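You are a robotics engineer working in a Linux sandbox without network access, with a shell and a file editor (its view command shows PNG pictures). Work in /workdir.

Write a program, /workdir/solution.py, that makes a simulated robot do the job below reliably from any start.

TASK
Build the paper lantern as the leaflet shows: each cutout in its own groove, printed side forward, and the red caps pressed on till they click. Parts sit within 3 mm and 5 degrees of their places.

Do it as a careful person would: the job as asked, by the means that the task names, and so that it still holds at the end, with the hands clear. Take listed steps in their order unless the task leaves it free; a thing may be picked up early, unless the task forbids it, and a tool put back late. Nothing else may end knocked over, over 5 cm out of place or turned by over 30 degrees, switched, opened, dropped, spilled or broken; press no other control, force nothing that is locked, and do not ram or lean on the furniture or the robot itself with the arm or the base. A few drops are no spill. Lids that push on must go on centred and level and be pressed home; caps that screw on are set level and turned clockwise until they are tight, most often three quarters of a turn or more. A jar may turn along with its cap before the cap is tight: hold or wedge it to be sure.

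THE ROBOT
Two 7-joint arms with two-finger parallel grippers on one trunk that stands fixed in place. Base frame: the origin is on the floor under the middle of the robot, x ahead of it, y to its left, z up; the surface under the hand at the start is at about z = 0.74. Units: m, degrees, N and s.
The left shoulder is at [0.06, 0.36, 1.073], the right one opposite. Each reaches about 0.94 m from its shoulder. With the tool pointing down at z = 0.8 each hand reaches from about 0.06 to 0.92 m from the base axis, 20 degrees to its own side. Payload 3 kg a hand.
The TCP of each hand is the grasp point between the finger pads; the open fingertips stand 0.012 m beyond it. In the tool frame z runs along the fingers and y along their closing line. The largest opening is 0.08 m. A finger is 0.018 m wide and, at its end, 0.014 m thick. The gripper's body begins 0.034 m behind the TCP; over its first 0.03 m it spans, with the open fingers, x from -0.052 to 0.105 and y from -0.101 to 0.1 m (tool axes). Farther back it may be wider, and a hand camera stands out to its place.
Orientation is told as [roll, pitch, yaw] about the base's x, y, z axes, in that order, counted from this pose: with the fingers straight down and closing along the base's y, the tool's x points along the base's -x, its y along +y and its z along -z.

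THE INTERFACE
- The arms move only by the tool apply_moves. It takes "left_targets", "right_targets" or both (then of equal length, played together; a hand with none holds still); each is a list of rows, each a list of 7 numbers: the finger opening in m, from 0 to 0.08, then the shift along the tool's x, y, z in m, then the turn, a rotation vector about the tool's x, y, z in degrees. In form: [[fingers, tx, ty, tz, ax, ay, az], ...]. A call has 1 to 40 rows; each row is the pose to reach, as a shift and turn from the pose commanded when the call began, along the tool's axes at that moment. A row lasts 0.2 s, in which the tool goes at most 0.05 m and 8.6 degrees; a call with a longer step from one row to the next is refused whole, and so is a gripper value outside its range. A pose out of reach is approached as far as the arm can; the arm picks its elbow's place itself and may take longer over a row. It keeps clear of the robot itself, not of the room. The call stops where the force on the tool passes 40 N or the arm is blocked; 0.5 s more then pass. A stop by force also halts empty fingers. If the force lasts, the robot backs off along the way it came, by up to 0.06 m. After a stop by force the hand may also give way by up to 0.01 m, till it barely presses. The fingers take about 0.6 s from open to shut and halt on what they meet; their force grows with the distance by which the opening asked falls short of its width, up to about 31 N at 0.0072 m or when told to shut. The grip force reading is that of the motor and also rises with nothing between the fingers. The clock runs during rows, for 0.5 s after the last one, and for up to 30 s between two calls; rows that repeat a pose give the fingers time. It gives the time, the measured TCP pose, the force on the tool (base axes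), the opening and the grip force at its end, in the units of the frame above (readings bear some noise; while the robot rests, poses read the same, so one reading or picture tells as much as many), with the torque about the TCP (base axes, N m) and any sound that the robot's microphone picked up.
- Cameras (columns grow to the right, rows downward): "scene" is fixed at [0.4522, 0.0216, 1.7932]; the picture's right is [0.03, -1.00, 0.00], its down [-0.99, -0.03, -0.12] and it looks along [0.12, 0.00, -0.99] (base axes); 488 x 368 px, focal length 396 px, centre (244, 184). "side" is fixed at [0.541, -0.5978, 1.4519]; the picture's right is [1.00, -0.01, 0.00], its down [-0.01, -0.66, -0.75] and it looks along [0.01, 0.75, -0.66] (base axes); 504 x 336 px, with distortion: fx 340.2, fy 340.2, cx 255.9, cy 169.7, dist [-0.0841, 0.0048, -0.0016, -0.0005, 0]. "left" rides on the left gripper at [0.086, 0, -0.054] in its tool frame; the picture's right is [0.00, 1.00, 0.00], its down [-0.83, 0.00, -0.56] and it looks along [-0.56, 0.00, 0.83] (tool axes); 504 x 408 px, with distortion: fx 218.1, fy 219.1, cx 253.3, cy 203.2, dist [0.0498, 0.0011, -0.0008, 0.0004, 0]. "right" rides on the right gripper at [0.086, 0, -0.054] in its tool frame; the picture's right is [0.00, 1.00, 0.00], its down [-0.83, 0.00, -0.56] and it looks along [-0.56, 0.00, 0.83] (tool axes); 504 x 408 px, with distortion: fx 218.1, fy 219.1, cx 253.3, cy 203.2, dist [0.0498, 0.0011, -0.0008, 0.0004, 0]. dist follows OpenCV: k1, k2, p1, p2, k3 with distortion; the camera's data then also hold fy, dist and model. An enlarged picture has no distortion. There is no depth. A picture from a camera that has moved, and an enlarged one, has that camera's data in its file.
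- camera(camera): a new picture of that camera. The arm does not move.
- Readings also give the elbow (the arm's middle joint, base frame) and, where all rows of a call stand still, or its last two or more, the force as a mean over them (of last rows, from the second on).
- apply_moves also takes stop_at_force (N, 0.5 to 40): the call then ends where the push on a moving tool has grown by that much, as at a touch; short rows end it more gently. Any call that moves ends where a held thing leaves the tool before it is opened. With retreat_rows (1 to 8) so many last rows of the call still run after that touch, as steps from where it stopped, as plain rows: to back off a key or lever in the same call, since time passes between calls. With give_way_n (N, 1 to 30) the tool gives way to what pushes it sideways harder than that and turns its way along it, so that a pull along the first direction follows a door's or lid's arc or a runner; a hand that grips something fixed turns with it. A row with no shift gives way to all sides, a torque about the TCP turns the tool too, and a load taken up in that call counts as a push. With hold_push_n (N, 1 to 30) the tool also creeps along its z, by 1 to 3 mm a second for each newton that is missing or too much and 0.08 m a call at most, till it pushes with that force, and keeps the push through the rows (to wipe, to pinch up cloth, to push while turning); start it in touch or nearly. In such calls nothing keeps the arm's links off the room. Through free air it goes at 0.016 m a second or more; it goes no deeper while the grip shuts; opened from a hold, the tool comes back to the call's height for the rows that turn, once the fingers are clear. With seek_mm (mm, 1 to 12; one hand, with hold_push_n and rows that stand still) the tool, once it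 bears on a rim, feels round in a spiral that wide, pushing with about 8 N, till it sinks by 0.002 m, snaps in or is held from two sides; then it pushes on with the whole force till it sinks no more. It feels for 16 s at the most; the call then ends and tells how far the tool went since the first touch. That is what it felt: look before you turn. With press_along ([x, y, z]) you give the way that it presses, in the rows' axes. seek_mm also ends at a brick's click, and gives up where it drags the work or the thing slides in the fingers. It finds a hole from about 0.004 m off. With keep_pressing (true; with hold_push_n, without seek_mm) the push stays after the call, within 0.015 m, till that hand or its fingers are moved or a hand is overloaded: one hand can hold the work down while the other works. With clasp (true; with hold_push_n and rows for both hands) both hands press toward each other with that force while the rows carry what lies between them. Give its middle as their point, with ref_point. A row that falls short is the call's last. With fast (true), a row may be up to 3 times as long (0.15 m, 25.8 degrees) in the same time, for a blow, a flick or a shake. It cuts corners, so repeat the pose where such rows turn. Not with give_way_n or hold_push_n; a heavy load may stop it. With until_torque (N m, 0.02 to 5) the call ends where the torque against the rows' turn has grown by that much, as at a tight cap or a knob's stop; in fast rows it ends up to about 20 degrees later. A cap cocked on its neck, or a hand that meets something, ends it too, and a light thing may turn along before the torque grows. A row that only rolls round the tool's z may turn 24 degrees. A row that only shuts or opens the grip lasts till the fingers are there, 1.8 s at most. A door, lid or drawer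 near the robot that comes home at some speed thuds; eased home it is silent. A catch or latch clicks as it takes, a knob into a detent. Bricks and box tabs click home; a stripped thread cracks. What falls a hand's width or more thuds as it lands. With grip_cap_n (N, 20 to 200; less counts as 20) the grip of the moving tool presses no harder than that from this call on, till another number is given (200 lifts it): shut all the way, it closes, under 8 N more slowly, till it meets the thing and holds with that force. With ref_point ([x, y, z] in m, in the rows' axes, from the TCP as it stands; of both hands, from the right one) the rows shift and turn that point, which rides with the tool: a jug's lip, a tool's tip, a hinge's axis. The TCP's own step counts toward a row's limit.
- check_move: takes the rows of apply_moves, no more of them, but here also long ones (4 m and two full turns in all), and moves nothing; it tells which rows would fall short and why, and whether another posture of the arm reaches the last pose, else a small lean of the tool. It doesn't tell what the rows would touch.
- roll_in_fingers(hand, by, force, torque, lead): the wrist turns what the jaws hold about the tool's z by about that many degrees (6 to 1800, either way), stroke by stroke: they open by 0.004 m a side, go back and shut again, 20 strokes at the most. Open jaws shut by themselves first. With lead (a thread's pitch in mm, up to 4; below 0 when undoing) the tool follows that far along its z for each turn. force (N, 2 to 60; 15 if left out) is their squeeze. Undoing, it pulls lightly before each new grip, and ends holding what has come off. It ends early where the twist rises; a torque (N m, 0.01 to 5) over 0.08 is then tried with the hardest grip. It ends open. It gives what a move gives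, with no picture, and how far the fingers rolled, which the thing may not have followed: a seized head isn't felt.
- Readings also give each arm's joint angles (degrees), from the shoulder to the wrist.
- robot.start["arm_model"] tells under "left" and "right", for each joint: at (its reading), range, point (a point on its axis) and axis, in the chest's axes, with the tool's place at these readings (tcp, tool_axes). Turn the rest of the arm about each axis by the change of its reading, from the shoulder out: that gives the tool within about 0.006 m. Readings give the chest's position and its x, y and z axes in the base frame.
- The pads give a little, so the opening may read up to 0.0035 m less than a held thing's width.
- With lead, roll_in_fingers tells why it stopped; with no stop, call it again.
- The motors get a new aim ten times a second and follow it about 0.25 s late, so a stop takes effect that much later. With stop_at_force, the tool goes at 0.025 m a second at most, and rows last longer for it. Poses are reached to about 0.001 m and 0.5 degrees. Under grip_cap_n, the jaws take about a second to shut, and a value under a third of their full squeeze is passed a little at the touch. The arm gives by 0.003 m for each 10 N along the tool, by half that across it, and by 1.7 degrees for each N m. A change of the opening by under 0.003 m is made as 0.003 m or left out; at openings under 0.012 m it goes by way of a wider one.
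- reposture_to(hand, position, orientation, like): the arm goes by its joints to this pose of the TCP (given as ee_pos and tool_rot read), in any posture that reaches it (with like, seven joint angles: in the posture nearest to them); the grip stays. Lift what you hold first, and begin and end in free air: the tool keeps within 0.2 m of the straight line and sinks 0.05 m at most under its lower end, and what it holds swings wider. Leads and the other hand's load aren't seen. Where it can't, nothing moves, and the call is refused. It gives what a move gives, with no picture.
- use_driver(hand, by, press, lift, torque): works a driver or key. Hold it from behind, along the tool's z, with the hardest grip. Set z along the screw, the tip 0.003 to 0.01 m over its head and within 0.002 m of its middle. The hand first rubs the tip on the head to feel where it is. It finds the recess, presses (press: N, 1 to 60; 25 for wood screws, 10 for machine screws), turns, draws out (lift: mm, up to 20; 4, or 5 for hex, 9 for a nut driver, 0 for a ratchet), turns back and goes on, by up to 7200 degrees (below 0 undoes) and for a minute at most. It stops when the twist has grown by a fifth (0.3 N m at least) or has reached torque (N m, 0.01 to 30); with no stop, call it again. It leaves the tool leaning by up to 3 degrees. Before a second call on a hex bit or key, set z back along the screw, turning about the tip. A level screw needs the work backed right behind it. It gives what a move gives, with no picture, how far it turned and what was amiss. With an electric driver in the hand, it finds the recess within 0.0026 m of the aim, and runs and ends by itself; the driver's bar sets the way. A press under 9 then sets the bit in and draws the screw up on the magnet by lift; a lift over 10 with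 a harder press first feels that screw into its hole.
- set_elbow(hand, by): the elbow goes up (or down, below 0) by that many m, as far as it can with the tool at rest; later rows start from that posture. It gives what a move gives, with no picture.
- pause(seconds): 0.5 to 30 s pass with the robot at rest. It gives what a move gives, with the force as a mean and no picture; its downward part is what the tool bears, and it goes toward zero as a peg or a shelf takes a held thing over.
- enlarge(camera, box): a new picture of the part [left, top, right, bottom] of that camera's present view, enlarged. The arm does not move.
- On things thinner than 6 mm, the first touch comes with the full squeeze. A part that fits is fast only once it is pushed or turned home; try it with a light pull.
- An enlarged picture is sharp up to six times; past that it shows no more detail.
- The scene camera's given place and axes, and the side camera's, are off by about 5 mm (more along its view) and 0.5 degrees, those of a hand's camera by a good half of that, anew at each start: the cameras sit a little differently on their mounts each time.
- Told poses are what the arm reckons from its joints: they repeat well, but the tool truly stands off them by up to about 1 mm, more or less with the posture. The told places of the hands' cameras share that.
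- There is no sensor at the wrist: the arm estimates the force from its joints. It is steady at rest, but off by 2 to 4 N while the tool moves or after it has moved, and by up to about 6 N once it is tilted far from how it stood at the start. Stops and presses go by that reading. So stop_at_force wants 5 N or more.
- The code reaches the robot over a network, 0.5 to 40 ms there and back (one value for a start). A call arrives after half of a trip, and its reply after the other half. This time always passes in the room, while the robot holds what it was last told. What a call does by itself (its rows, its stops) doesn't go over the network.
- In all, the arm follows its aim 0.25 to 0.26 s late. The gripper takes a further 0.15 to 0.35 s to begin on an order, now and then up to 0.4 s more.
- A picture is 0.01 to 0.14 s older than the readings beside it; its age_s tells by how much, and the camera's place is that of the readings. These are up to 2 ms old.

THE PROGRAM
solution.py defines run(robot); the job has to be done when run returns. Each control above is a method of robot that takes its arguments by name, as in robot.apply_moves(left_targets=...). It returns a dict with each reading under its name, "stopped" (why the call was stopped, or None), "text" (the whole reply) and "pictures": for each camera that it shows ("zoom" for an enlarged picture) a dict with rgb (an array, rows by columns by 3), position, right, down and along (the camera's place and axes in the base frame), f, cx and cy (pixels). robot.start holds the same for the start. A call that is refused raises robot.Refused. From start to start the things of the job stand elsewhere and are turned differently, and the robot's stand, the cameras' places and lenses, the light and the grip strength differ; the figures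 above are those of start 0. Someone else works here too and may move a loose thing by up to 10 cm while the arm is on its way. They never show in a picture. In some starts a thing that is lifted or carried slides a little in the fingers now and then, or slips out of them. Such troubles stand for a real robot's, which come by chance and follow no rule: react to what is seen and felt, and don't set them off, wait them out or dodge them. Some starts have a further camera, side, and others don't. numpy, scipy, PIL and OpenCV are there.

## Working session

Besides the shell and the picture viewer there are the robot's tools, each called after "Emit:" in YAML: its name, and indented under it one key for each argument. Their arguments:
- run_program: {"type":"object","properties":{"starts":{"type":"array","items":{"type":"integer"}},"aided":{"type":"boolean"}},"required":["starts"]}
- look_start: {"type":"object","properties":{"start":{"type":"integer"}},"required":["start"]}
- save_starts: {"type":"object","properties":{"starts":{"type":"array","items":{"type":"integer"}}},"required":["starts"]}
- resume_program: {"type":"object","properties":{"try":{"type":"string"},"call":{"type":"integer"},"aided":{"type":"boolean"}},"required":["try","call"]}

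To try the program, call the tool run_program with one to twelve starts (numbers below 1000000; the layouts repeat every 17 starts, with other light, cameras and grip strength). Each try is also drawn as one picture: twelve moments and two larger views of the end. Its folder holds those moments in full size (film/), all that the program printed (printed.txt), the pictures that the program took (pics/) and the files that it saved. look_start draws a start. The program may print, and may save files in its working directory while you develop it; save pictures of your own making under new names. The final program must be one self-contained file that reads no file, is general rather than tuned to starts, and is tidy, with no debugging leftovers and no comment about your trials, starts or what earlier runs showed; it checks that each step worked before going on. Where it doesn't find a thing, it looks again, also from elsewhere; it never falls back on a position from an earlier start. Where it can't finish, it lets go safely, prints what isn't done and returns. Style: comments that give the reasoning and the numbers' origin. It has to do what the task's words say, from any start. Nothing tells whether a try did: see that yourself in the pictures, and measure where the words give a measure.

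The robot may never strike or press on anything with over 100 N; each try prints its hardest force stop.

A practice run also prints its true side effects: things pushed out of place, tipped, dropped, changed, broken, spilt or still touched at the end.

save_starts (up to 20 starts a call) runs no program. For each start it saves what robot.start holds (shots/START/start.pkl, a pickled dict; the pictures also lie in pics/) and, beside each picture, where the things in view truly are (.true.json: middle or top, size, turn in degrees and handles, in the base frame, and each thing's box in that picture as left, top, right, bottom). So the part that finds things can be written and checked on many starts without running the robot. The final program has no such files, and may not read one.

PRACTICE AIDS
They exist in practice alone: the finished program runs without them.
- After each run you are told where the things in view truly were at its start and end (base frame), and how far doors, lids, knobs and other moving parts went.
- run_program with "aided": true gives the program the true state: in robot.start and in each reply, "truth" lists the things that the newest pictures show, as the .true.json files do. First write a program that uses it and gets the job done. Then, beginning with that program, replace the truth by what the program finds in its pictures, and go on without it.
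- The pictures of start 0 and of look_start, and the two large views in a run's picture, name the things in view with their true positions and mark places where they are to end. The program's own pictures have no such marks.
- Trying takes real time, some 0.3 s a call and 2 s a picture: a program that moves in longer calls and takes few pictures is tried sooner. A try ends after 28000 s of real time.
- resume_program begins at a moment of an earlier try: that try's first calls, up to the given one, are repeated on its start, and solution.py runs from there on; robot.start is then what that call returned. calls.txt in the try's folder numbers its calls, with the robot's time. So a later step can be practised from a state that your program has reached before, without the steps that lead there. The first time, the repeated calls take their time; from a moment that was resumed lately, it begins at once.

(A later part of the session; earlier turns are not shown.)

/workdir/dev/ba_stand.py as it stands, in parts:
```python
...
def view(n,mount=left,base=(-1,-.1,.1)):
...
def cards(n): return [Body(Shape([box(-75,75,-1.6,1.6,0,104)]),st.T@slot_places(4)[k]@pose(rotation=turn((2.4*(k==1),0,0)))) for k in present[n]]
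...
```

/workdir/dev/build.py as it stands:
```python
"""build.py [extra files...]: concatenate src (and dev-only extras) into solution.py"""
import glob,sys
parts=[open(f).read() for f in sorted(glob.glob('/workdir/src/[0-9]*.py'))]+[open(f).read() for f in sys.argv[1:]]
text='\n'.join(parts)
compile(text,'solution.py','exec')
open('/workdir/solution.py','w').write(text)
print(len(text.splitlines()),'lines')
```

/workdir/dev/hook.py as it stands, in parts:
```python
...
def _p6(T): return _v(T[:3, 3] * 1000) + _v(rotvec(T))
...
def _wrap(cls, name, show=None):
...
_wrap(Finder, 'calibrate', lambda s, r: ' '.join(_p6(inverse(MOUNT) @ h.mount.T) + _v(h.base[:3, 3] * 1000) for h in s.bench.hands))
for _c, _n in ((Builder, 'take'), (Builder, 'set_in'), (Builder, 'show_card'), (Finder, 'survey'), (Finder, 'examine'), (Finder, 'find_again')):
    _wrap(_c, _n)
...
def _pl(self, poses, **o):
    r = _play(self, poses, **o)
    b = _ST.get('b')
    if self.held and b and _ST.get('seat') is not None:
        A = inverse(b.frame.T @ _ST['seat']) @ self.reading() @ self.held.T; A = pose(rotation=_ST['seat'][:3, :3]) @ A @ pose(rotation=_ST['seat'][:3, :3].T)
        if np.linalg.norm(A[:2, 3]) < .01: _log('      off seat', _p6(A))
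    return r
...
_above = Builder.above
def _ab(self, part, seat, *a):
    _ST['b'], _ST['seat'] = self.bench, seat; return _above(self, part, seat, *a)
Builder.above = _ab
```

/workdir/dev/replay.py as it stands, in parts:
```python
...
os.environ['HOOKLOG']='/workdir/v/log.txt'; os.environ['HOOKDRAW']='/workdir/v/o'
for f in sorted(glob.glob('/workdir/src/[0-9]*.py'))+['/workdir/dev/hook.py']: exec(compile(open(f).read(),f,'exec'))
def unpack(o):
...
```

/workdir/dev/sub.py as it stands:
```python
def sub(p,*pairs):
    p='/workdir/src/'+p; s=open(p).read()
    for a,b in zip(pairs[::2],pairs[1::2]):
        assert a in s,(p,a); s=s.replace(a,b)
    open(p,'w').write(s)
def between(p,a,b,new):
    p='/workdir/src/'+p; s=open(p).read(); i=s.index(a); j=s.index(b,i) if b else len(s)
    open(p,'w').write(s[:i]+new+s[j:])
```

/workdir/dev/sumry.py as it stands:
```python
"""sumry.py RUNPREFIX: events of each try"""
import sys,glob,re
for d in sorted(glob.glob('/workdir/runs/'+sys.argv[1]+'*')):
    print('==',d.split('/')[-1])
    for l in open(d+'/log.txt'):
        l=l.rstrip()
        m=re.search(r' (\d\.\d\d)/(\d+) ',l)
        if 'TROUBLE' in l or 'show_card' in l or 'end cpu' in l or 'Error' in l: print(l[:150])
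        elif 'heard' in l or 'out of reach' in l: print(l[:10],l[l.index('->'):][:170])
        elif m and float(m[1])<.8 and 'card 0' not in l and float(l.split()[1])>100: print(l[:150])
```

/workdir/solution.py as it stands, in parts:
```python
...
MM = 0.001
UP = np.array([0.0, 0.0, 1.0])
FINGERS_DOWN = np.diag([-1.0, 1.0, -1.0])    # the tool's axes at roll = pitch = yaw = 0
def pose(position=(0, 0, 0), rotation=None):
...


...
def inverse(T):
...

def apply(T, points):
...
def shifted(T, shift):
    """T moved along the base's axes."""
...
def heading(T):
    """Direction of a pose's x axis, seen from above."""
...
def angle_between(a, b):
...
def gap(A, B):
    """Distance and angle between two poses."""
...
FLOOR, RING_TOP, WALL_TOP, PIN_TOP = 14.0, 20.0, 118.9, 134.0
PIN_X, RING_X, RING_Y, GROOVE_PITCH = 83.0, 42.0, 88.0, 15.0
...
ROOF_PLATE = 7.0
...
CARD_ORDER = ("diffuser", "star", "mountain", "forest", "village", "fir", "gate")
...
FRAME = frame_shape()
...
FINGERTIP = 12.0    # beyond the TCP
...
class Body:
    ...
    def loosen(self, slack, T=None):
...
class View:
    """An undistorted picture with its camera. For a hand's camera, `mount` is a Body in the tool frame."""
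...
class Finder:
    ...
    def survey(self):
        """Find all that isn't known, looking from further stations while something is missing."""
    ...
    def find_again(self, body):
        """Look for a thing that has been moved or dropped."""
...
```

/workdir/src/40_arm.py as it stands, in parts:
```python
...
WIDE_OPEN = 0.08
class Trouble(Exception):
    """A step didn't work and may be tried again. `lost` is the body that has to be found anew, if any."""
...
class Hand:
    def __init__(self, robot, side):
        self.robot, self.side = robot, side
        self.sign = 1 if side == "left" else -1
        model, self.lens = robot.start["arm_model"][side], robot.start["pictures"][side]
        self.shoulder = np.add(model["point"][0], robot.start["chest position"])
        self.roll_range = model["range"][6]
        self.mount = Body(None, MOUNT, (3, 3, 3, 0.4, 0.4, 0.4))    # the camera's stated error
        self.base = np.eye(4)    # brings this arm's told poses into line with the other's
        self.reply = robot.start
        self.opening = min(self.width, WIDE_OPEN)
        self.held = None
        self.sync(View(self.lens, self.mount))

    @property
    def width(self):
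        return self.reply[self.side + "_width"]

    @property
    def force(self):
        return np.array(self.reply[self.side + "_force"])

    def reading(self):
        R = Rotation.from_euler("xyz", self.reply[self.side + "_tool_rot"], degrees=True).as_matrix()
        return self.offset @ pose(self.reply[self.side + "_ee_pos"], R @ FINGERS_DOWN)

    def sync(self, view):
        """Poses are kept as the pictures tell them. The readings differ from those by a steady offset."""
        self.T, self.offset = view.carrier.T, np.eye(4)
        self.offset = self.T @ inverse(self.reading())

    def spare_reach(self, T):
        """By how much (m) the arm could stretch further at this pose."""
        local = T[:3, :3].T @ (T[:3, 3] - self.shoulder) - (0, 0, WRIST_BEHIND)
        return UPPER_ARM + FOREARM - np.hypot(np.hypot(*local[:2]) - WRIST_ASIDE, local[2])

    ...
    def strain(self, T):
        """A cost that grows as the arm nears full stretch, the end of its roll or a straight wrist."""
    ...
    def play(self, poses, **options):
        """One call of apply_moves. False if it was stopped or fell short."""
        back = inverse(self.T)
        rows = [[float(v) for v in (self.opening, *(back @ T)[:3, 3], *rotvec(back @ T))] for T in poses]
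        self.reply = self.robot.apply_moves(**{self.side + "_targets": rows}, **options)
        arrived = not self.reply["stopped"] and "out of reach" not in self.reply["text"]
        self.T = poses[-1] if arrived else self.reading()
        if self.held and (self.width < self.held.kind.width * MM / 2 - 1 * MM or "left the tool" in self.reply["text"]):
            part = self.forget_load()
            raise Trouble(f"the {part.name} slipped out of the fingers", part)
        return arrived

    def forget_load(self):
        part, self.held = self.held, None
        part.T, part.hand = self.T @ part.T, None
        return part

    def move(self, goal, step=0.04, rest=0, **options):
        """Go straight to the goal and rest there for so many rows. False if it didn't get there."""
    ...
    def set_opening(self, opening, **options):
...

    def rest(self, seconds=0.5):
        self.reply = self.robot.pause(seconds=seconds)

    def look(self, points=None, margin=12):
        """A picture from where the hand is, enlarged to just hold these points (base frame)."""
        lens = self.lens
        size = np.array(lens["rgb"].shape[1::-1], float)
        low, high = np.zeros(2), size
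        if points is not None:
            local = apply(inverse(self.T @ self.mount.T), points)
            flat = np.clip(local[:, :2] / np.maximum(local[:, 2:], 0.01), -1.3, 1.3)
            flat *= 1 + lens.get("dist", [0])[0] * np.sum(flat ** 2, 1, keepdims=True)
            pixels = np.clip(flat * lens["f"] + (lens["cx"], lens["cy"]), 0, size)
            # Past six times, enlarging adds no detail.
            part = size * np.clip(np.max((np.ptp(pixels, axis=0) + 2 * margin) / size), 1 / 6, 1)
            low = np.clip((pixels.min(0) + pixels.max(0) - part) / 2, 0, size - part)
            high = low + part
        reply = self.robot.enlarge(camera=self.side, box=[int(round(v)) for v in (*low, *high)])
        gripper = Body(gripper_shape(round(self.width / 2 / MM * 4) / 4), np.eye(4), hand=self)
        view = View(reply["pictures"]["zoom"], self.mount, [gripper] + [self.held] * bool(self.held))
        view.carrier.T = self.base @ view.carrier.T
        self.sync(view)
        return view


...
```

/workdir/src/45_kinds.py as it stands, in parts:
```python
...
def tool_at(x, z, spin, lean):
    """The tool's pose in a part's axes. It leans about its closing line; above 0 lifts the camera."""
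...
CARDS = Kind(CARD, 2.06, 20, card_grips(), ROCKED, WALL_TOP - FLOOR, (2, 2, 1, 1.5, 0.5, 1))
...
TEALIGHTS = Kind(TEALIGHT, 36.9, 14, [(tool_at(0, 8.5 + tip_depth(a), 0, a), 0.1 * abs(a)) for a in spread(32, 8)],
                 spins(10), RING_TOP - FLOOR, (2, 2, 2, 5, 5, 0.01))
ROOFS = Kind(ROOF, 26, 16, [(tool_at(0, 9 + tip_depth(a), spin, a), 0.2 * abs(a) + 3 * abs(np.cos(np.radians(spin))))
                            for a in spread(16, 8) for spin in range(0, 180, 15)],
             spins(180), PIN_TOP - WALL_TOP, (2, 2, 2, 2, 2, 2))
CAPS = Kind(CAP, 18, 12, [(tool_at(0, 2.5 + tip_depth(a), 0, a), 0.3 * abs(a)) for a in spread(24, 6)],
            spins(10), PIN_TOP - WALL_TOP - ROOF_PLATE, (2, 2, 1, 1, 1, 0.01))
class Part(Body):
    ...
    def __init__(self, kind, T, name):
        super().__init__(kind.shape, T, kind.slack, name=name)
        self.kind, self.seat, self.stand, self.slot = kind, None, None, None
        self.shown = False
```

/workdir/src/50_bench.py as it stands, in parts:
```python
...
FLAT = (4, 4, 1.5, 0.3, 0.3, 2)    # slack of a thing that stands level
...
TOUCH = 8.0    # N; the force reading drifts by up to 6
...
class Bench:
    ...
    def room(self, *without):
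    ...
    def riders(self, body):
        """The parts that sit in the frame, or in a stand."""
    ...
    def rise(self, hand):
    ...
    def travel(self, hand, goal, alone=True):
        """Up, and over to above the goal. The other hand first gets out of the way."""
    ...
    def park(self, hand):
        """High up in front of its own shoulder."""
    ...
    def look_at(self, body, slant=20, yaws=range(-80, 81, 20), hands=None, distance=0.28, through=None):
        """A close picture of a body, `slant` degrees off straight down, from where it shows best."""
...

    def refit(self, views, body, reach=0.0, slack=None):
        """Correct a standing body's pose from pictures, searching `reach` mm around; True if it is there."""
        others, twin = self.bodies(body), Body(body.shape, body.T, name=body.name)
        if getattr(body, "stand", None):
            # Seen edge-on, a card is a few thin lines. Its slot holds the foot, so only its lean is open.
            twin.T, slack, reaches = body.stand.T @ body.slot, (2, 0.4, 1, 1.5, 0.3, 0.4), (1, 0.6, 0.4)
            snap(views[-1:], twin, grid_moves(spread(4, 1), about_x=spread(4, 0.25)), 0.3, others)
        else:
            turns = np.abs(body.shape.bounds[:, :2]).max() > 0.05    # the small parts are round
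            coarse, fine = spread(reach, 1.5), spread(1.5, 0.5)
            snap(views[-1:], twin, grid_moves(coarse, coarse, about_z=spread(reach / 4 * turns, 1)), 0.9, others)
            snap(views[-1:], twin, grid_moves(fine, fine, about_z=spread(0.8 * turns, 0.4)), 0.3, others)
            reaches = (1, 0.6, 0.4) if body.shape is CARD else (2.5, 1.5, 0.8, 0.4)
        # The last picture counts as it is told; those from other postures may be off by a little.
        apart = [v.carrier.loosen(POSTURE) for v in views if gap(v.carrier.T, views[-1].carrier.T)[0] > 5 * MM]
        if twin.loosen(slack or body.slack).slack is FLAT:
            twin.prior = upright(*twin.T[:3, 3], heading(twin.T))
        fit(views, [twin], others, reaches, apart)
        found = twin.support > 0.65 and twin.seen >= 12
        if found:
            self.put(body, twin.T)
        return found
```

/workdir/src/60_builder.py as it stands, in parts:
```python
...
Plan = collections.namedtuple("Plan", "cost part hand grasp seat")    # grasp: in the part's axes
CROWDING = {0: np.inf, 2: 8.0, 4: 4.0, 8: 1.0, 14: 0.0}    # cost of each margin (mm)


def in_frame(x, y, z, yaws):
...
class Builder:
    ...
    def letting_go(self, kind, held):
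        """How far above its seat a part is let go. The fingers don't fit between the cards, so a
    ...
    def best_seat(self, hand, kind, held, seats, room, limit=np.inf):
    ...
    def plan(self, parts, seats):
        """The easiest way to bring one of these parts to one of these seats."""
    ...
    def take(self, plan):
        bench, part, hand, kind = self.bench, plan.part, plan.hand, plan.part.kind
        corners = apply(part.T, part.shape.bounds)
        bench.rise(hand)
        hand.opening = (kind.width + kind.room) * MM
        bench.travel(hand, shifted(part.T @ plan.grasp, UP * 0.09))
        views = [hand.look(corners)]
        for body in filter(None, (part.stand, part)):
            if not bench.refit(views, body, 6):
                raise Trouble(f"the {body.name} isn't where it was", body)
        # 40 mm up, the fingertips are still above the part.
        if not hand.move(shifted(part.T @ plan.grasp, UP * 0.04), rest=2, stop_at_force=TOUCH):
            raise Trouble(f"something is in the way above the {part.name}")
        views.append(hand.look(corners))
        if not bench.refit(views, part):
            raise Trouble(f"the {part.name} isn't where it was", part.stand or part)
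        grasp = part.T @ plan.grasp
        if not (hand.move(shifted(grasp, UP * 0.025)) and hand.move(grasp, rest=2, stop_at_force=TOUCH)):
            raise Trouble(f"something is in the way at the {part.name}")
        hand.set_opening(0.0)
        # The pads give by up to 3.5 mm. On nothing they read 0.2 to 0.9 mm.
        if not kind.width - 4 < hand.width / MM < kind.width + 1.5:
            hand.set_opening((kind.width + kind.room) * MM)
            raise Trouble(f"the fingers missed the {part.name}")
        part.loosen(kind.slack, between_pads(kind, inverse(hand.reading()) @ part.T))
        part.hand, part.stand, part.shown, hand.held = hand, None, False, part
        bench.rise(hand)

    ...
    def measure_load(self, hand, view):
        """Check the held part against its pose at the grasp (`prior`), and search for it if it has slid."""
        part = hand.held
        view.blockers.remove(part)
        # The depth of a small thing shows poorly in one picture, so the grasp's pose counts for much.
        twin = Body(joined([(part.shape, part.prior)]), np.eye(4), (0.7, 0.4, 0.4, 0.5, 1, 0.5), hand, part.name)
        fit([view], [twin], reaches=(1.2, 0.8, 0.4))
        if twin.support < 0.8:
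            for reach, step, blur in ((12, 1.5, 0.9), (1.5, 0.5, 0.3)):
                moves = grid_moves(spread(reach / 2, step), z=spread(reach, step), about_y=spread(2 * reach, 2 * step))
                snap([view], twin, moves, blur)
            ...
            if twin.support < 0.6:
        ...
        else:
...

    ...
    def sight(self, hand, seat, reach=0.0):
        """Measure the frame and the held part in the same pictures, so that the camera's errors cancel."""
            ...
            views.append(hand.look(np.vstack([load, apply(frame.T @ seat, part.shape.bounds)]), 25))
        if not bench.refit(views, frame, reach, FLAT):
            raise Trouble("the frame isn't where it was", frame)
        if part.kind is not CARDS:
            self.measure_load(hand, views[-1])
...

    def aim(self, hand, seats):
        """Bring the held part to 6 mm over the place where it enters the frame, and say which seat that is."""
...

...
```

```bash
cd /workdir; cp -r src /tmp/src_014; python - <<'E'
exec(open('dev/sub.py').read())
between('40_arm.py','        self.reply = robot.start\n','    @property\n    def width','''        self.reply = robot.start
        self.opening = min(self.width, WIDE_OPEN)
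        self.held, self.took_at, self.clicks = None, None, 0
        self.offset = np.eye(4)    # from the readings to the poses that the pictures tell
        self.T = self.reading()
        self.sync(View(self.lens, self.mount))

''')
between('40_arm.py','    def reading(self):','    def spare_reach','''    def reading(self):
        R = Rotation.from_euler("xyz", self.reply[self.side + "_tool_rot"], degrees=True).as_matrix()
        return pose(self.reply[self.side + "_ee_pos"] + self.offset[:3, 3], R @ FINGERS_DOWN @ self.offset[:3, :3])

    def sync(self, view):
        """Things are measured from the poses that the pictures tell, so bring the readings into line with those."""
        told, seen = self.reading(), view.carrier.T
        shift = seen[:3, 3] - told[:3, 3]
        self.offset = pose(self.offset[:3, 3] + shift, self.offset[:3, :3] @ told[:3, :3].T @ seen[:3, :3])
        self.T = pose(self.T[:3, 3] + shift, seen[:3, :3])

''')
between('40_arm.py','        self.reply = self.robot.apply_moves','        if self.held and','''        try:
            self.reply = self.robot.apply_moves(**{self.side + "_targets": rows}, **options)
        except self.robot.Refused as refusal:
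            raise Trouble(f"a move was refused ({refusal})")
        arrived = not self.reply["stopped"] and "out of reach" not in self.reply["text"]
        self.clicks += any(sound in str(self.reply.get("heard")) for sound in ("snap", "click"))
        # Each call misses its aim by a fresh 0.3 mm or so, while the next one's rows count from the aim.
        # So after a short move the aim is the better guess of where they start, after a long one the reading.
        miss = poses[-1][:3, 3] - self.reading()[:3, 3]
        trust = max(0.0, 0.75 - gap(self.T, poses[-1])[0] / 0.2) * (arrived and np.linalg.norm(miss) < 2 * MM)
        self.T = shifted(self.reading(), trust * miss)
''')
between('40_arm.py','    def rest(self','    def look(','')
sub('40_arm.py','''    @property
    def force(self):
        return np.array(self.reply[self.side + "_force"])

''','')
sub('50_bench.py','def refit(self, views, body, reach=0.0, slack=None):','def refit(self, views, body, reach=0.0, slack=None, enough=0.65):',
 'twin.support > 0.65 and','twin.support > enough and')
sub('60_builder.py',"        part.hand, part.stand, part.shown, hand.held = hand, None, False, part\n",
"        part.hand, part.stand, part.seat, part.shown = hand, None, None, False\n        hand.held, hand.took_at = part, hand.T\n",
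'''        if twin.support < 0.8:
            for reach''','''        if twin.support < 0.7:
            for reach''',
'''        if not bench.refit(views, frame, reach, FLAT):
            raise Trouble("the frame isn't where it was", frame)
''','''        self.locate_frame(views, reach)
''')
between('60_builder.py','    def aim(self',None,'''    def locate_frame(self, views, reach):
        bench = self.bench
        roofed = any(p.kind is ROOFS for p in bench.riders(bench.frame))    # then mostly its dim lower edges show
        if not bench.refit(views, bench.frame, reach, FLAT, 0.5 if roofed else 0.65):
            raise Trouble("the frame isn't where it was", bench.frame)

    def above(self, hand, seat, height, aside=0.0):
        """The tool's pose that holds its part so many mm over the seat, and aside along the cards."""
        place, held = self.bench.frame.T @ pose((aside * MM, 0, height * MM)) @ seat, hand.held.T
        if gap(hand.T @ held, place)[1] > ALIGNED:
            return place @ inverse(held)
        return shifted(hand.T, place[:3, 3] - (hand.T @ held)[:3, 3])

    def aim(self, hand, seats):
        """Bring the held part to 6 mm over the place where it enters the frame, and say which seat that is."""
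        bench, part = self.bench, hand.held
        seat, far, height = None, True, part.kind.entry + 6
        for _ in range(10):
            if far:
                seat = self.best_seat(hand, part.kind, part.T, seats, bench.room())[1]
                if seat is None:
                    raise Trouble(f"the {hand.side} hand can't bring the {part.name} to its place")
                bench.travel(hand, self.above(hand, seat, height))
            elif not hand.move(self.above(hand, seat, height), rest=2, stop_at_force=TOUCH):
                raise Trouble(f"something is in the way above the {part.name}'s place")
            far = not self.sight(hand, seat, 6 * far)
            distance, angle = gap(hand.T, self.above(hand, seat, height))
            if not far and distance < 1.5 * MM and angle < ALIGNED / 2:
                return seat
        raise Trouble(f"the {part.name} can't be lined up")

    def set_in(self, hand, seats, aside):
        """Lower the held part onto its seat and let go."""
        bench, part, kind = self.bench, hand.held, hand.held.kind
        seat = self.aim(hand, seats)
        end = self.letting_go(kind, part.T) / MM
        hand.move(self.above(hand, seat, kind.entry + 5, aside), rest=1)
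        # All but the cards go on till they touch down. A cap rubs on its pin, so it may push harder.
        hand.clicks = 0
        hand.move(self.above(hand, seat, end - 3 * (kind is not CARDS), aside), step=0.005,
                  stop_at_force=2 * TOUCH if kind is CAPS else TOUCH)
        short = (inverse(bench.frame.T @ seat) @ hand.reading() @ part.T)[2, 3] / MM - end
        if short > (5 if kind is CAPS else 2.5):
            part.shown = False    # the knock may have turned it in the fingers
            hand.move(shifted(hand.T, UP * (kind.entry + 6 - end - short) * MM), step=0.01)
            raise Trouble(f"the {part.name} caught {short:.0f} mm short of its seat")
        if kind is CAPS and not hand.clicks:
            hand.move(hand.T, rest=8, hold_push_n=25)
        hand.forget_load()
        part.seat, part.T, part.clicked = seat, bench.frame.T @ seat, hand.clicks > 0
        hand.set_opening(max(kind.width + 9, 14) * MM)
        return part

    # -- Checking, and pressing home what isn't

    def seated(self, part):
        """Look whether a part that was let go sits at its place: aslant across the cards, so that its height shows."""
        bench, frame = self.bench, self.bench.frame
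        close = bench.look_at(part, 25, heading(frame.T) + np.array([60, 90, 120, 240, 270, 300]), distance=0.25)
        hand = next(h for h in bench.hands if h.mount is close.mount)
        self.locate_frame([close, hand.look(apply(frame.T, FRAME.bounds))], 3)
        place = frame.T @ part.seat
        part.loosen(part.kind.slack, place)
        found = bench.refit([close], part, 0, enough=0.6)
        return found and gap(part.T, place)[0] < 2.5 * MM and angle_between(part.T[:3, 2], place[:3, 2]) < 4

    def press(self, part, force):
        """Push on the top of a part in the frame with shut fingertips."""
        bench = self.bench
        top = bench.frame.T @ part.seat @ pose((0, 0, part.shape.bounds[:, 2].max() + FINGERTIP * MM))
        poses = [top @ tool_at(0, 0, spin, 0) for spin in range(0, 360, 30)]
        _, hand, T = min(((h.strain(T) + gap(h.T, T)[0], h, T) for h in bench.hands for T in poses), key=lambda o: o[0])
        bench.rise(hand)
        hand.opening, hand.clicks = 0.0, 0
        bench.travel(hand, shifted(T, UP * 0.03))
        hand.move(shifted(T, UP * -2 * MM), step=0.005, stop_at_force=TOUCH)
        hand.move(hand.T, rest=10, hold_push_n=force)
        part.clicked |= hand.clicks > 0
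        hand.move(shifted(hand.T, UP * 0.04))

    def confirm(self, part):
        """Make sure of a part that has been set in. If it isn't there after all, it counts as lost."""
        if part.kind is CAPS and not part.clicked:
            self.press(part, 30)
        if not self.seated(part):
            if part.kind is not TEALIGHTS:    # whose top is its flame
                self.press(part, 10)
            if not self.seated(part):
                part.seat = None
                raise Trouble(f"the {part.name} doesn't sit in its place", part)
        if part.kind is CAPS and not part.clicked:
            raise Trouble("the cap didn't click")

    # -- The leaflet's steps

    def install(self, name, seats):
        """Bring one part of this name to one of those seats that are free. After a trouble, go on from what is left."""
        bench = self.bench
        taken = [p.seat for p in bench.parts if p.name == name and p.seat is not None]
        seats = [s for s in seats if all(gap(s, other)[0] > 0.01 for other in taken)]
        part = trouble = None
        # A card has 0.9 mm to spare at each end. If it keeps catching, the later attempts aim beside the middle.
        for aside in (0, 0, 0, 0.7, -0.7, 0, 1.4, -1.4):
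            try:
                if trouble:
                    print(f"Trying again, since {trouble}.")
                    if trouble.lost:
                        self.finder.find_again(trouble.lost)
                if not part or part.seat is None:
                    if not any(h.held for h in bench.hands):
                        self.take(self.plan([p for p in bench.parts if p.name == name and p.seat is None], seats))
                    part = self.set_in(next(h for h in bench.hands if h.held), seats, aside)
                return self.confirm(part)
            except Trouble as latest:
                trouble = latest
        raise trouble

    def build(self):
        around = range(0, 360, 10)
        rings = [T for s in (-1, 1) for T in in_frame(s * RING_X, RING_Y, FLOOR, around)]
        pins = [T for s in (-1, 1) for T in in_frame(s * PIN_X, 0, WALL_TOP + ROOF_PLATE, around)]
        # The diffuser is blank on both sides, and the roof is the same either way round.
        grooves = [(name, in_frame(0, (3 - i) * GROOVE_PITCH, FLOOR, (0, 180) if name == "diffuser" else (0,)))
                   for i, name in enumerate(CARD_ORDER)]
        steps = [("tealight", rings)] * 2 + grooves + [("roof", in_frame(0, 0, WALL_TOP, (0, 180)))] + [("cap", pins)] * 2
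        try:
            self.finder.survey()
            while steps:
                self.install(*steps[0])
                del steps[0]
            print("The lantern is built.")
        except Trouble as trouble:
            print(f"Stopping, since {trouble}. Not in place: {', '.join(name for name, _ in steps)}.")
        for hand in sorted(self.bench.hands, key=lambda h: not h.held):
            try:
                self.withdraw(hand)
            except Trouble as trouble:
                print(f"The {hand.side} hand isn't clear, since {trouble}.")

    def withdraw(self, hand):
        """Put back what the hand still holds, and park it."""
        if hand.held:
            self.bench.travel(hand, hand.took_at)
            hand.move(hand.took_at, step=0.01, stop_at_force=TOUCH)
            hand.set_opening((hand.forget_load().kind.width + 9) * MM)
        self.bench.park(hand)


def run(robot):
    Builder(robot).build()
''')
sub('60_builder.py','CROWDING = {0: np.inf, 2: 8.0, 4: 4.0, 8: 1.0, 14: 0.0}    # cost of each margin (mm)\n','''CROWDING = {0: np.inf, 2: 8.0, 4: 4.0, 8: 1.0, 14: 0.0}    # cost of each margin (mm)
ALIGNED = 0.6    # degrees. Any turn of the tool misses by about 0.3, so a smaller error is only made up for by a shift
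''')
sub('45_kinds.py','        self.shown = False\n','        self.shown = self.clicked = False\n')
s=open('dev/hook.py').read()
s=s.replace("def _ab(self, part, seat, *a):\n    _ST['b'], _ST['seat'] = self.bench, seat; return _above(self, part, seat, *a)","def _ab(self, hand, seat, *a):\n    _ST['b'], _ST['seat'] = self.bench, seat; return _above(self, hand, seat, *a)")
s=s.replace("(Builder, 'show_card'),","(Builder, 'show_card'), (Builder, 'press'),")
s+='''_wrap(Builder, 'seated', lambda s, r, p: f"{p.name} {r} " + _p6(inverse(s.bench.frame.T @ p.seat) @ p.T))\n'''
open('dev/hook.py','w').write(s)
E
grep -n "\.force\|\.rest(" src/*.py; python dev/build.py dev/hook.py; python -m pyflakes solution.py 2>&1 | head
```

```text
1647 lines
python3.13: No module named pyflakes
```

```bash
cd /workdir; sed -i 's|angle < ALIGNED / 2|angle < ALIGNED|' src/60_builder.py; python dev/build.py dev/hook.py
```

```text
1647 lines
```

Emit:
run_program:
  starts: [2,6]

```text
start 2: the program ran to its end; ended at 445 s after 286 calls; force stops 0; side effects: lantern brown is still touched; picture: runs/015_start2/film.png
truly, at the start (base frame, m): lantern frame middle [0.543, 0.064, 0.815], turned 92.0 degrees; gate cutout middle [0.735, -0.2, 0.806], turned -90.0 degrees; fir cutout middle [0.695, 0.24, 0.806], turned -90.0 degrees; village cutout middle [0.775, -0.2, 0.806], turned -90.0 degrees; forest cutout middle [0.775, 0.24, 0.806], turned -90.0 degrees; mountain cutout middle [0.695, -0.2, 0.806], turned -90.0 degrees; star cutout middle [0.737, 0.24, 0.806], turned -90.0 degrees; diffuser sheet middle [0.815, 0.24, 0.806], turned -90.0 degrees; roof frame middle [0.532, 0.287, 0.763], turned -3.0 degrees; battery tealight middle [0.41, -0.123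, 0.759], turned -51.0 degrees; battery tealight middle [0.395, -0.23, 0.759], turned 116.0 degrees; pin cap middle [0.578, -0.151, 0.758], turned 81.0 degrees; pin cap middle [0.659, -0.327, 0.758], turned -2.0 degrees; card stand middle [0.755, 0.24, 0.764], turned -90.0 degrees; card stand middle [0.735, -0.2, 0.764], turned -90.0 degrees; project board middle [0.69, 0.02, 0.744], turned -90.0 degrees
truly, at the end (base frame, m): lantern frame middle [0.543, 0.064, 0.815], turned 91.0 degrees; gate cutout middle [0.617, 0.066, 0.966], turned 92.0 degrees; fir cutout middle [0.602, 0.066, 0.814], turned 92.0 degrees; village cutout middle [0.587, 0.065, 0.814], turned 91.0 degrees; forest cutout middle [0.572, 0.065, 0.814], turned 91.0 degrees; mountain cutout middle [0.557, 0.064, 0.814], turned 92.0 degrees; star cutout middle [0.543, 0.064, 0.814], turned 91.0 degrees; diffuser sheet middle [0.528, 0.064, 0.814], turned -89.0 degrees; roof frame middle [0.532, 0.287, 0.763], turned -3.0 degrees; battery tealight middle [0.483, 0.104, 0.781], turned -40.0 degrees; battery tealight middle [0.486, 0.021, 0.781], turned 177.0 degrees; pin cap middle [0.578, -0.151, 0.758], turned 81.0 degrees; pin cap middle [0.659, -0.327, 0.758], turned -2.0 degrees; project board middle [0.69, 0.02, 0.744], turned -90.0 degrees; card stand middle [0.754, 0.24, 0.764], turned -90.0 degrees; card stand middle [0.735, -0.2, 0.764], turned -90.0 degrees
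Trying again, since the gate caught 4 mm short of its seat.
Trying again, since the gate caught 132 mm short of its seat.
Trying again, since a move was refused (row 1 steps farther than a row can; nothing moved).
Trying again, since a move was refused (row 1 steps farther than a row can; nothing moved).
Trying again, since a move was refused (row 1 steps farther than a row can; nothing moved).
Trying again, since a move was refused (row 1 steps farther than a row can; nothing moved).
Trying again, since a move was refused (row 1 steps farther than a row can; nothing moved).
Stopping, since a move was refused (row 1 steps farther than a row can; nothing moved). Not in place: gate, roof, cap, cap.
The right hand isn't clear, since a move was refused (row 1 steps farther than a row can; nothing moved).

start 6: the program ran to its end; ended at 424 s after 251 calls; force stops 0; side effects: none; picture: runs/015_start6/film.png
truly, at the start (base frame, m): lantern frame middle [0.6, 0.103, 0.815], turned 12.0 degrees; gate cutout middle [0.785, -0.15, 0.806], turned -90.0 degrees; fir cutout middle [0.745, 0.29, 0.806], turned -90.0 degrees; village cutout middle [0.825, -0.15, 0.806], turned -90.0 degrees; forest cutout middle [0.825, 0.29, 0.806], turned -90.0 degrees; mountain cutout middle [0.745, -0.15, 0.806], turned -90.0 degrees; star cutout middle [0.787, 0.29, 0.806], turned -90.0 degrees; diffuser sheet middle [0.865, 0.29, 0.806], turned -90.0 degrees; roof frame middle [0.556, 0.315, 0.761], turned 9.0 degrees; battery tealight middle [0.493, -0.074, 0.759], turned -54.0 degrees; battery tealight middle [0.47, -0.147, 0.759], turned -172.0 degrees; pin cap middle [0.569, -0.068, 0.75], turned -47.0 degrees; pin cap middle [0.764, -0.273, 0.758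], turned -31.0 degrees; card stand middle [0.805, 0.29, 0.764], turned -90.0 degrees; project board middle [0.74, 0.07, 0.744], turned -90.0 degrees; card stand middle [0.785, -0.15, 0.764], turned -90.0 degrees
truly, at the end (base frame, m): lantern frame middle [0.6, 0.103, 0.815], turned 12.0 degrees; gate cutout middle [0.785, -0.15, 0.806], turned -90.0 degrees; fir cutout middle [0.744, 0.29, 0.806], turned -90.0 degrees; village cutout middle [0.825, -0.15, 0.806], turned -90.0 degrees; forest cutout middle [0.824, 0.29, 0.806], turned -90.0 degrees; mountain cutout middle [0.658, -0.118, 0.752], turned -69.0 degrees; star cutout middle [0.6, 0.104, 0.814], turned 12.0 degrees; diffuser sheet middle [0.597, 0.119, 0.814], turned 12.0 degrees; roof frame middle [0.556, 0.315, 0.761], turned 9.0 degrees; battery tealight middle [0.629, 0.17, 0.781], turned 128.0 degrees; battery tealight middle [0.547, 0.153, 0.781], turned -122.0 degrees; pin cap middle [0.569, -0.068, 0.75], turned -47.0 degrees; pin cap middle [0.764, -0.273, 0.758], turned -31.0 degrees
Trying again, since the tealight isn't where it was.
Trying again, since the mountain slipped out of the fingers.
Trying again, since the mountain is lost.
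Trying again, since the mountain isn't where it was.
Trying again, since the mountain is lost.
Trying again, since the mountain isn't where it was.
Trying again, since the mountain is lost.
Trying again, since the mountain isn't where it was.
Stopping, since a move was refused (row 1 steps farther than a row can; nothing moved). Not in place: mountain, forest, village, fir, gate, roof, cap, cap.
```

```bash
cd /workdir; python dev/sumry.py 015 | cut -c1-170 | grep -v "^25[0-9]" | head -60; grep seated runs/015*/log.txt | cut -c15-120; grep -B12 -A3 "slipped" runs/015_start6/log.txt | cut -c1-200
```

```text
== 015_start2
131 218.6   fit [131] corners 0.50/6 moved [0.3 0.0 -0.1][-0.0 0.1 -0.0] at [-14.2 -0.0 101.8] 0.0 tilt 0.4
131 218.6 show_card left
264 430.5 TROUBLE the gate caught 4 mm short of its seat
274 440.2 TROUBLE the gate caught 132 mm short of its seat
278 443.2   fit [278] corners 0.50/6 moved [-0.3 0.0 0.1][-0.0 0.1 0.0] at [-15.2 0.0 101.0] -180.0 tilt 0.1
278 443.2 show_card right
279 444.4 TROUBLE a move was refused (row 1 steps farther than a row can; nothing moved)
279 444.4 TROUBLE a move was refused (row 1 steps farther than a row can; nothing moved)
279 444.4 TROUBLE a move was refused (row 1 steps farther than a row can; nothing moved)
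279 444.4 TROUBLE a move was refused (row 1 steps farther than a row can; nothing moved)
279 444.4 TROUBLE a move was refused (row 1 steps farther than a row can; nothing moved)
279 444.4 TROUBLE a move was refused (row 1 steps farther than a row can; nothing moved)
279 444.4 TROUBLE a move was refused (row 1 steps farther than a row can; nothing moved)
279 444.4 end cpu 25
== 015_start6
 62 105.2   fit [62] roof 0.61/470 moved [0.4 0.6 1.8][-1.3 1.5 -0.5] at [558.4 315.5 741.7] 9.4 tilt 3.7
 64 106.7   fit [64] roof 0.49/473 moved [-0.1 0.3 1.5][0.7 -1.6 0.1] at [567.5 315.7 741.8] 9.4 tilt 5.0
 66 108.4   fit [66] roof 0.28/367 moved [0.6 -1.4 -3.7][-4.0 0.4 -0.4] at [527.4 309.5 736.3] 9.2 tilt 1.4
 68 110.3   fit [68] roof 0.45/447 moved [0.4 0.5 1.7][0.8 0.5 -0.0] at [614.4 325.1 749.7] 9.4 tilt 3.5
 74 123.0   fit [74] roof 0.65/475 moved [0.2 0.3 1.8][-1.6 1.4 -0.5] at [558.7 315.3 741.6] 9.4 tilt 3.5
 76 124.4   fit [76] roof 0.46/478 moved [-0.3 0.2 1.6][0.5 -2.4 0.4] at [567.1 316.1 741.9] 9.8 tilt 5.7
 78 126.2   fit [78] roof 0.41/483 moved [-0.1 -0.5 0.3][-4.0 0.1 -0.5] at [531.0 310.5 740.5] 9.5 tilt 4.3
 80 128.1   fit [80] roof 0.37/420 moved [0.5 -0.1 -0.0][-2.5 -0.9 0.1] at [616.0 315.6 748.0] 8.6 tilt 5.2
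 91 151.6   fit [89, 91] tealight 0.46/194 moved [-1.0 -0.0 -0.0][0.0 -0.0 -0.0] at [472.0 -146.1 739.5] -0.0 tilt 0.3
 91 151.6 TROUBLE the tealight isn't where it was
115 193.7   fit [115] tealight 0.21/58 moved [0.4 0.0 -0.3][0.1 0.4 0.0] at [0.4 0.0 -0.3] 0.0 tilt 179.6
204 329.8  -> [703.4 -79.2 1012.3] F [1.6 -1.7 0.7] w 0.0 g 16 heard: thud | stopped in row 5 (right hand): the held thing left the tool
204 329.8 TROUBLE the mountain slipped out of the fingers
215 349.4 TROUBLE the mountain is lost
218 356.9   fit [218] mountain 0.38/138 moved [-0.4 -0.4 0.3][-0.3 0.0 0.0] at [701.3 -72.1 912.0] -58.5 tilt 0.5
218 356.9 TROUBLE the mountain isn't where it was
229 378.0 TROUBLE the mountain is lost
232 385.6   fit [232] mountain 0.41/133 moved [0.3 1.1 -0.0][0.9 -0.1 -0.1] at [692.8 -68.4 911.6] -59.4 tilt 1.1
232 385.6 TROUBLE the mountain isn't where it was
243 406.8 TROUBLE the mountain is lost
246 414.4   fit [246] mountain 0.42/84 moved [-0.7 -0.2 -0.1][-0.0 -0.0 0.1] at [700.3 -60.4 911.5] -54.0 tilt 0.5
246 414.4 TROUBLE the mountain isn't where it was
2/log.txt: 75 130.5 seated tealight True [-0.3 -0.3 0.7][0.0 0.3 0.0] cpu 0.4
2/log.txt: 97 167.1 seated tealight True [0.0 0.3 0.7][0.0 0.2 0.0] cpu 0.4
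2/log.txt:119 199.2 seated diffuser True [-0.0 -0.5 0.1][-0.1 0.0 -0.1] cpu 0.4
2/log.txt:148 246.7 seated star True [-0.3 -0.4 0.2][0.0 0.0 -0.1] cpu 0.4
2/log.txt:172 283.6 seated mountain True [0.0 0.1 0.3][0.0 -0.0 0.1] cpu 0.5
2/log.txt:196 321.2 seated forest True [0.3 0.3 0.2][0.1 0.0 -0.1] cpu 0.4
2/log.txt:220 358.2 seated village True [-2.2 0.1 -0.1][0.0 -0.0 -0.0] cpu 0.4
2/log.txt:244 395.4 seated fir True [0.6 0.2 0.2][0.0 -0.0 0.1] cpu 0.4
6/log.txt:128 208.3 seated tealight True [1.0 0.4 -0.0][0.2 0.2 0.0] cpu 0.4
6/log.txt:152 255.1 seated tealight True [0.2 -1.4 0.6][-0.1 -0.1 0.0] cpu 0.4
6/log.txt:173 284.3 seated diffuser True [-1.0 -0.4 0.1][-0.0 0.0 0.1] cpu 0.5
6/log.txt:195 316.7 seated star True [-1.6 0.3 -0.0][0.1 -0.0 0.4] cpu 0.4
195 316.7 take 
196 319.6     apply r 10 [22.1 190.6 -224.3 40.9]  -> [746.1 -165.1 945.3] F [0.4 -0.5 0.4] w 22.2 g 0 
197 319.6   fit [197] stand 0.95/156 moved [-0.1 -0.2 -0.3][0.0 -0.0 0.0] at [786.4 -149.6 748.0] -89.9 tilt 0.2
197 319.6   fit [197] mountain 1.00/114 moved [-0.2 0.0 -0.4][-0.1 0.0 -0.0] at [746.5 -149.5 753.5] -90.0 tilt 0.1
198 322.8     apply r 4 [22.1 -0.4 1.0 50.7] {'stop_at_force': 8.0} -> [745.5 -164.5 894.2] F [1.6 -0.1 1.0] w 22.2 g 0 
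199 322.8   fit [197, 199] mountain 1.00/203 moved [-0.1 0.1 -0.4][0.2 0.0 -0.0] at [746.6 -149.6 753.5] -90.0 tilt 0.1
200 323.6     apply r 1 [22.1 0.2 0.2 15.2]  -> [746.0 -164.4 879.6] F [0.5 -0.9 0.7] w 22.2 g 0 
201 325.5     apply r 3 [22.1 0.1 0.1 25.1] {'stop_at_force': 8.0} -> [745.3 -164.7 854.0] F [0.6 -0.5 0.2] w 22.2 g 0 
202 326.4     apply r 1 [0.0 0.0 0.0 0.0]  -> [745.2 -164.8 854.0] F [1.6 -0.9 0.9] w 1.4 g 21 
203 328.3     apply r 7 [0.0 -1.0 0.2 -158.5]  -> [744.7 -163.4 1012.8] F [0.3 -0.2 -1.0] w 1.4 g 21 
203 328.3 set_in right  
204 329.8     apply r 15 [0.0 -256.5 126.9 2.3]  -> [703.4 -79.2 1012.3] F [1.6 -1.7 0.7] w 0.0 g 16 heard: thud | stopped in row 5 (right hand): the held thing left the tool
204 329.8 TROUBLE the mountain slipped out of the fingers
204 329.8 find_again mountain
205 334.4     apply r 20 [0.0 177.4 186.7 -100.3]  -> [645.5 -330.7 1113.2] F [0.7 0.9 0.3] w 0.0 g 15 
206 335.1     apply r 1 [0.0 0.2 0.8 0.3]  -> [645.3 -329.0 1113.2] F [0.4 -0.2 0.5] w 0.0 g 16 
```

```bash
cd /workdir; grep -B14 -A22 "caught 4" runs/015_start2/log.txt | cut -c1-170 | sed 's/apply //; s/stop_at_force/sf/'
```

```text
256 419.4     r 5 [0.0 -22.6 26.3 -1.6]  -> [617.3 51.7 1013.7] F [-1.5 -0.2 -0.9] w 1.4 g 28 
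256 419.4       off seat [0.1 -0.2 151.1][-0.1 0.1 -0.0]
258 419.4   fit [257, 258] frame 0.89/439 moved [-0.8 0.7 -0.5][0.0 0.3 0.4] at [572.8 65.1 747.0] 91.7 tilt 0.2
258 419.4   fit [258] corners 1.00/6 moved [0.0 -0.0 0.1][-0.0 0.1 -0.0] at [-15.6 -0.0 101.0] -180.0 tilt 0.2
259 422.2     r 4 [0.0 -0.5 0.1 40.6] {'sf': 8.0} -> [617.1 51.6 973.5] F [-0.1 -1.5 -0.3] w 1.4 g 28 
259 422.2       off seat [-0.6 0.1 112.7][-0.1 -0.2 -0.2]
261 422.2   fit [260, 261] frame 0.89/404 moved [0.3 -0.8 -0.2][-0.1 -0.0 -0.4] at [573.0 64.9 746.8] 91.7 tilt 0.2
261 422.2   fit [261] corners 1.00/6 moved [0.0 0.0 0.1][-0.0 0.1 -0.0] at [-15.6 0.0 101.0] -180.0 tilt 0.2
262 423.4     r 2 [0.0 0.2 0.1 1.2]  -> [617.3 51.7 972.2] F [-0.9 -1.0 -0.6] w 1.4 g 28 
262 423.4       off seat [-1.1 -0.2 114.5][-0.0 -0.2 -0.1]
263 427.9     r 20 [0.0 -0.5 0.1 93.5] {'sf': 8.0} -> [617.1 51.6 878.5] F [-1.2 -0.1 1.6] w 1.4 g 28 
263 427.9       off seat [-1.7 0.5 20.7][0.3 0.3 -0.1]
264 430.5     r 10 [0.0 0.4 0.4 -86.4]  -> [616.8 52.2 965.2] F [-1.2 -1.0 -1.1] w 1.4 g 28 
264 430.5       off seat [-2.3 0.3 107.3][-0.0 0.8 -0.1]
264 430.5 TROUBLE the gate caught 4 mm short of its seat
264 430.5 set_in right  
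265 431.4     r 2 [0.0 0.6 -0.0 -42.6]  -> [616.2 52.3 1006.8] F [-0.4 -1.2 -2.4] w 1.4 g 28 
265 431.4       off seat [-3.1 0.9 148.8][-0.0 1.3 -0.1]
266 432.5     r 3 [0.0 0.5 -0.9 -6.0]  -> [617.5 52.6 1013.1] F [-1.5 -0.3 -1.2] w 1.4 g 28 
266 432.5       off seat [-0.4 -0.4 155.4][-0.0 -0.2 -0.1]
268 432.5   fit [267, 268] frame 0.90/398 moved [-0.4 0.3 -0.0][0.0 0.1 0.4] at [572.7 65.0 746.8] 91.7 tilt 0.3
268 432.5   fit [268] corners 1.00/6 moved [1.2 0.0 -0.4][0.0 -0.4 -0.0] at [-16.7 0.0 101.5] -180.0 tilt 0.7
269 435.4     r 4 [0.0 -0.3 0.1 40.1] {'sf': 8.0} -> [617.4 52.4 973.3] F [-0.8 0.4 -0.4] w 1.4 g 28 
269 435.4       off seat [-4.3 0.1 127.4][0.2 -0.0 -0.2]
271 435.4   fit [270, 271] frame 0.90/356 moved [0.1 0.2 0.2][-0.0 -0.1 0.0] at [572.5 65.1 747.0] 91.7 tilt 0.1
271 435.4   fit [271] corners 1.00/6 moved [1.2 0.0 -0.4][0.0 -0.4 -0.0] at [-16.7 0.0 101.5] -180.0 tilt 0.7
272 436.6     r 2 [0.0 0.3 -0.3 0.5]  -> [617.5 52.4 973.4] F [-0.8 0.4 -0.3] w 1.4 g 29 
273 438.9     r 30 [0.0 0.7 -0.0 72.5] {'sf': 8.0} -> [618.1 51.2 959.8] F [0.1 0.4 -0.4] w 1.4 g 28 stopped in row 9 (right hand): touch
274 440.2     r 4 [0.0 -0.8 -0.0 18.5]  -> [617.7 55.8 951.1] F [1.6 9.0 17.6] w 1.4 g 28 
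274 440.2 TROUBLE the gate caught 132 mm short of its seat
274 440.2 set_in right  
275 440.9     r 1 [0.0 1.4 -0.0 -7.6]  -> [618.7 50.1 949.6] F [2.0 3.1 0.6] w 1.4 g 28 
276 443.2     r 9 [0.0 8.8 0.6 -29.0]  -> [617.2 53.3 979.6] F [-0.9 0.9 0.4] w 1.4 g 28 
278 443.2   fit [277, 278] frame 0.87/373 moved [-0.6 0.7 -0.1][0.0 0.1 0.3] at [573.3 64.6 747.0] 91.5 tilt 0.2
278 443.2   fit [278] corners 0.50/6 moved [-0.3 0.0 0.1][-0.0 0.1 0.0] at [-15.2 0.0 101.0] -180.0 tilt 0.1
278 443.2 show_card right
279 444.4     r 2 [0.0 0.6 0.1 -34.7]  -> [617.2 53.4 1014.3] F [-1.1 1.3 -3.2] w 1.4 g 28 
```

```bash
cd /workdir; ls runs/015_start6/pics | tail -22 | tr '\n' ' '; ls runs/015_start6/film; grep -n "enlarge" runs/015_start6/calls.txt | tail -14 | cut -c1-100
```

```text
257_zoom.json 257_zoom.png 260_zoom.json 260_zoom.png 263_zoom.json 263_zoom.png 265_zoom.json 265_zoom.png 269_zoom.json 269_zoom.png 272_zoom.json 272_zoom.png 275_zoom.json 275_zoom.png 279_zoom.json 279_zoom.png 281_zoom.json 281_zoom.png 284_zoom.json 284_zoom.png 287_zoom.json 287_zoom.png 00_0s.png
01_27s.png
02_50s.png
03_75s.png
04_92s.png
05_120s.png
06_146s.png
07_185s.png
08_226s.png
09_290s.png
10_343s.png
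11_424s.png
213:213 346.2 s enlarge
215:215 349.4 s enlarge
218:218 356.9 s enlarge
221:221 363.6 s enlarge
224:224 368.9 s enlarge
227:227 374.8 s enlarge
229:229 378.0 s enlarge
232:232 385.6 s enlarge
235:235 392.2 s enlarge
238:238 397.8 s enlarge
241:241 403.6 s enlarge
243:243 406.9 s enlarge
246:246 414.4 s enlarge
249:249 420.7 s enlarge
```

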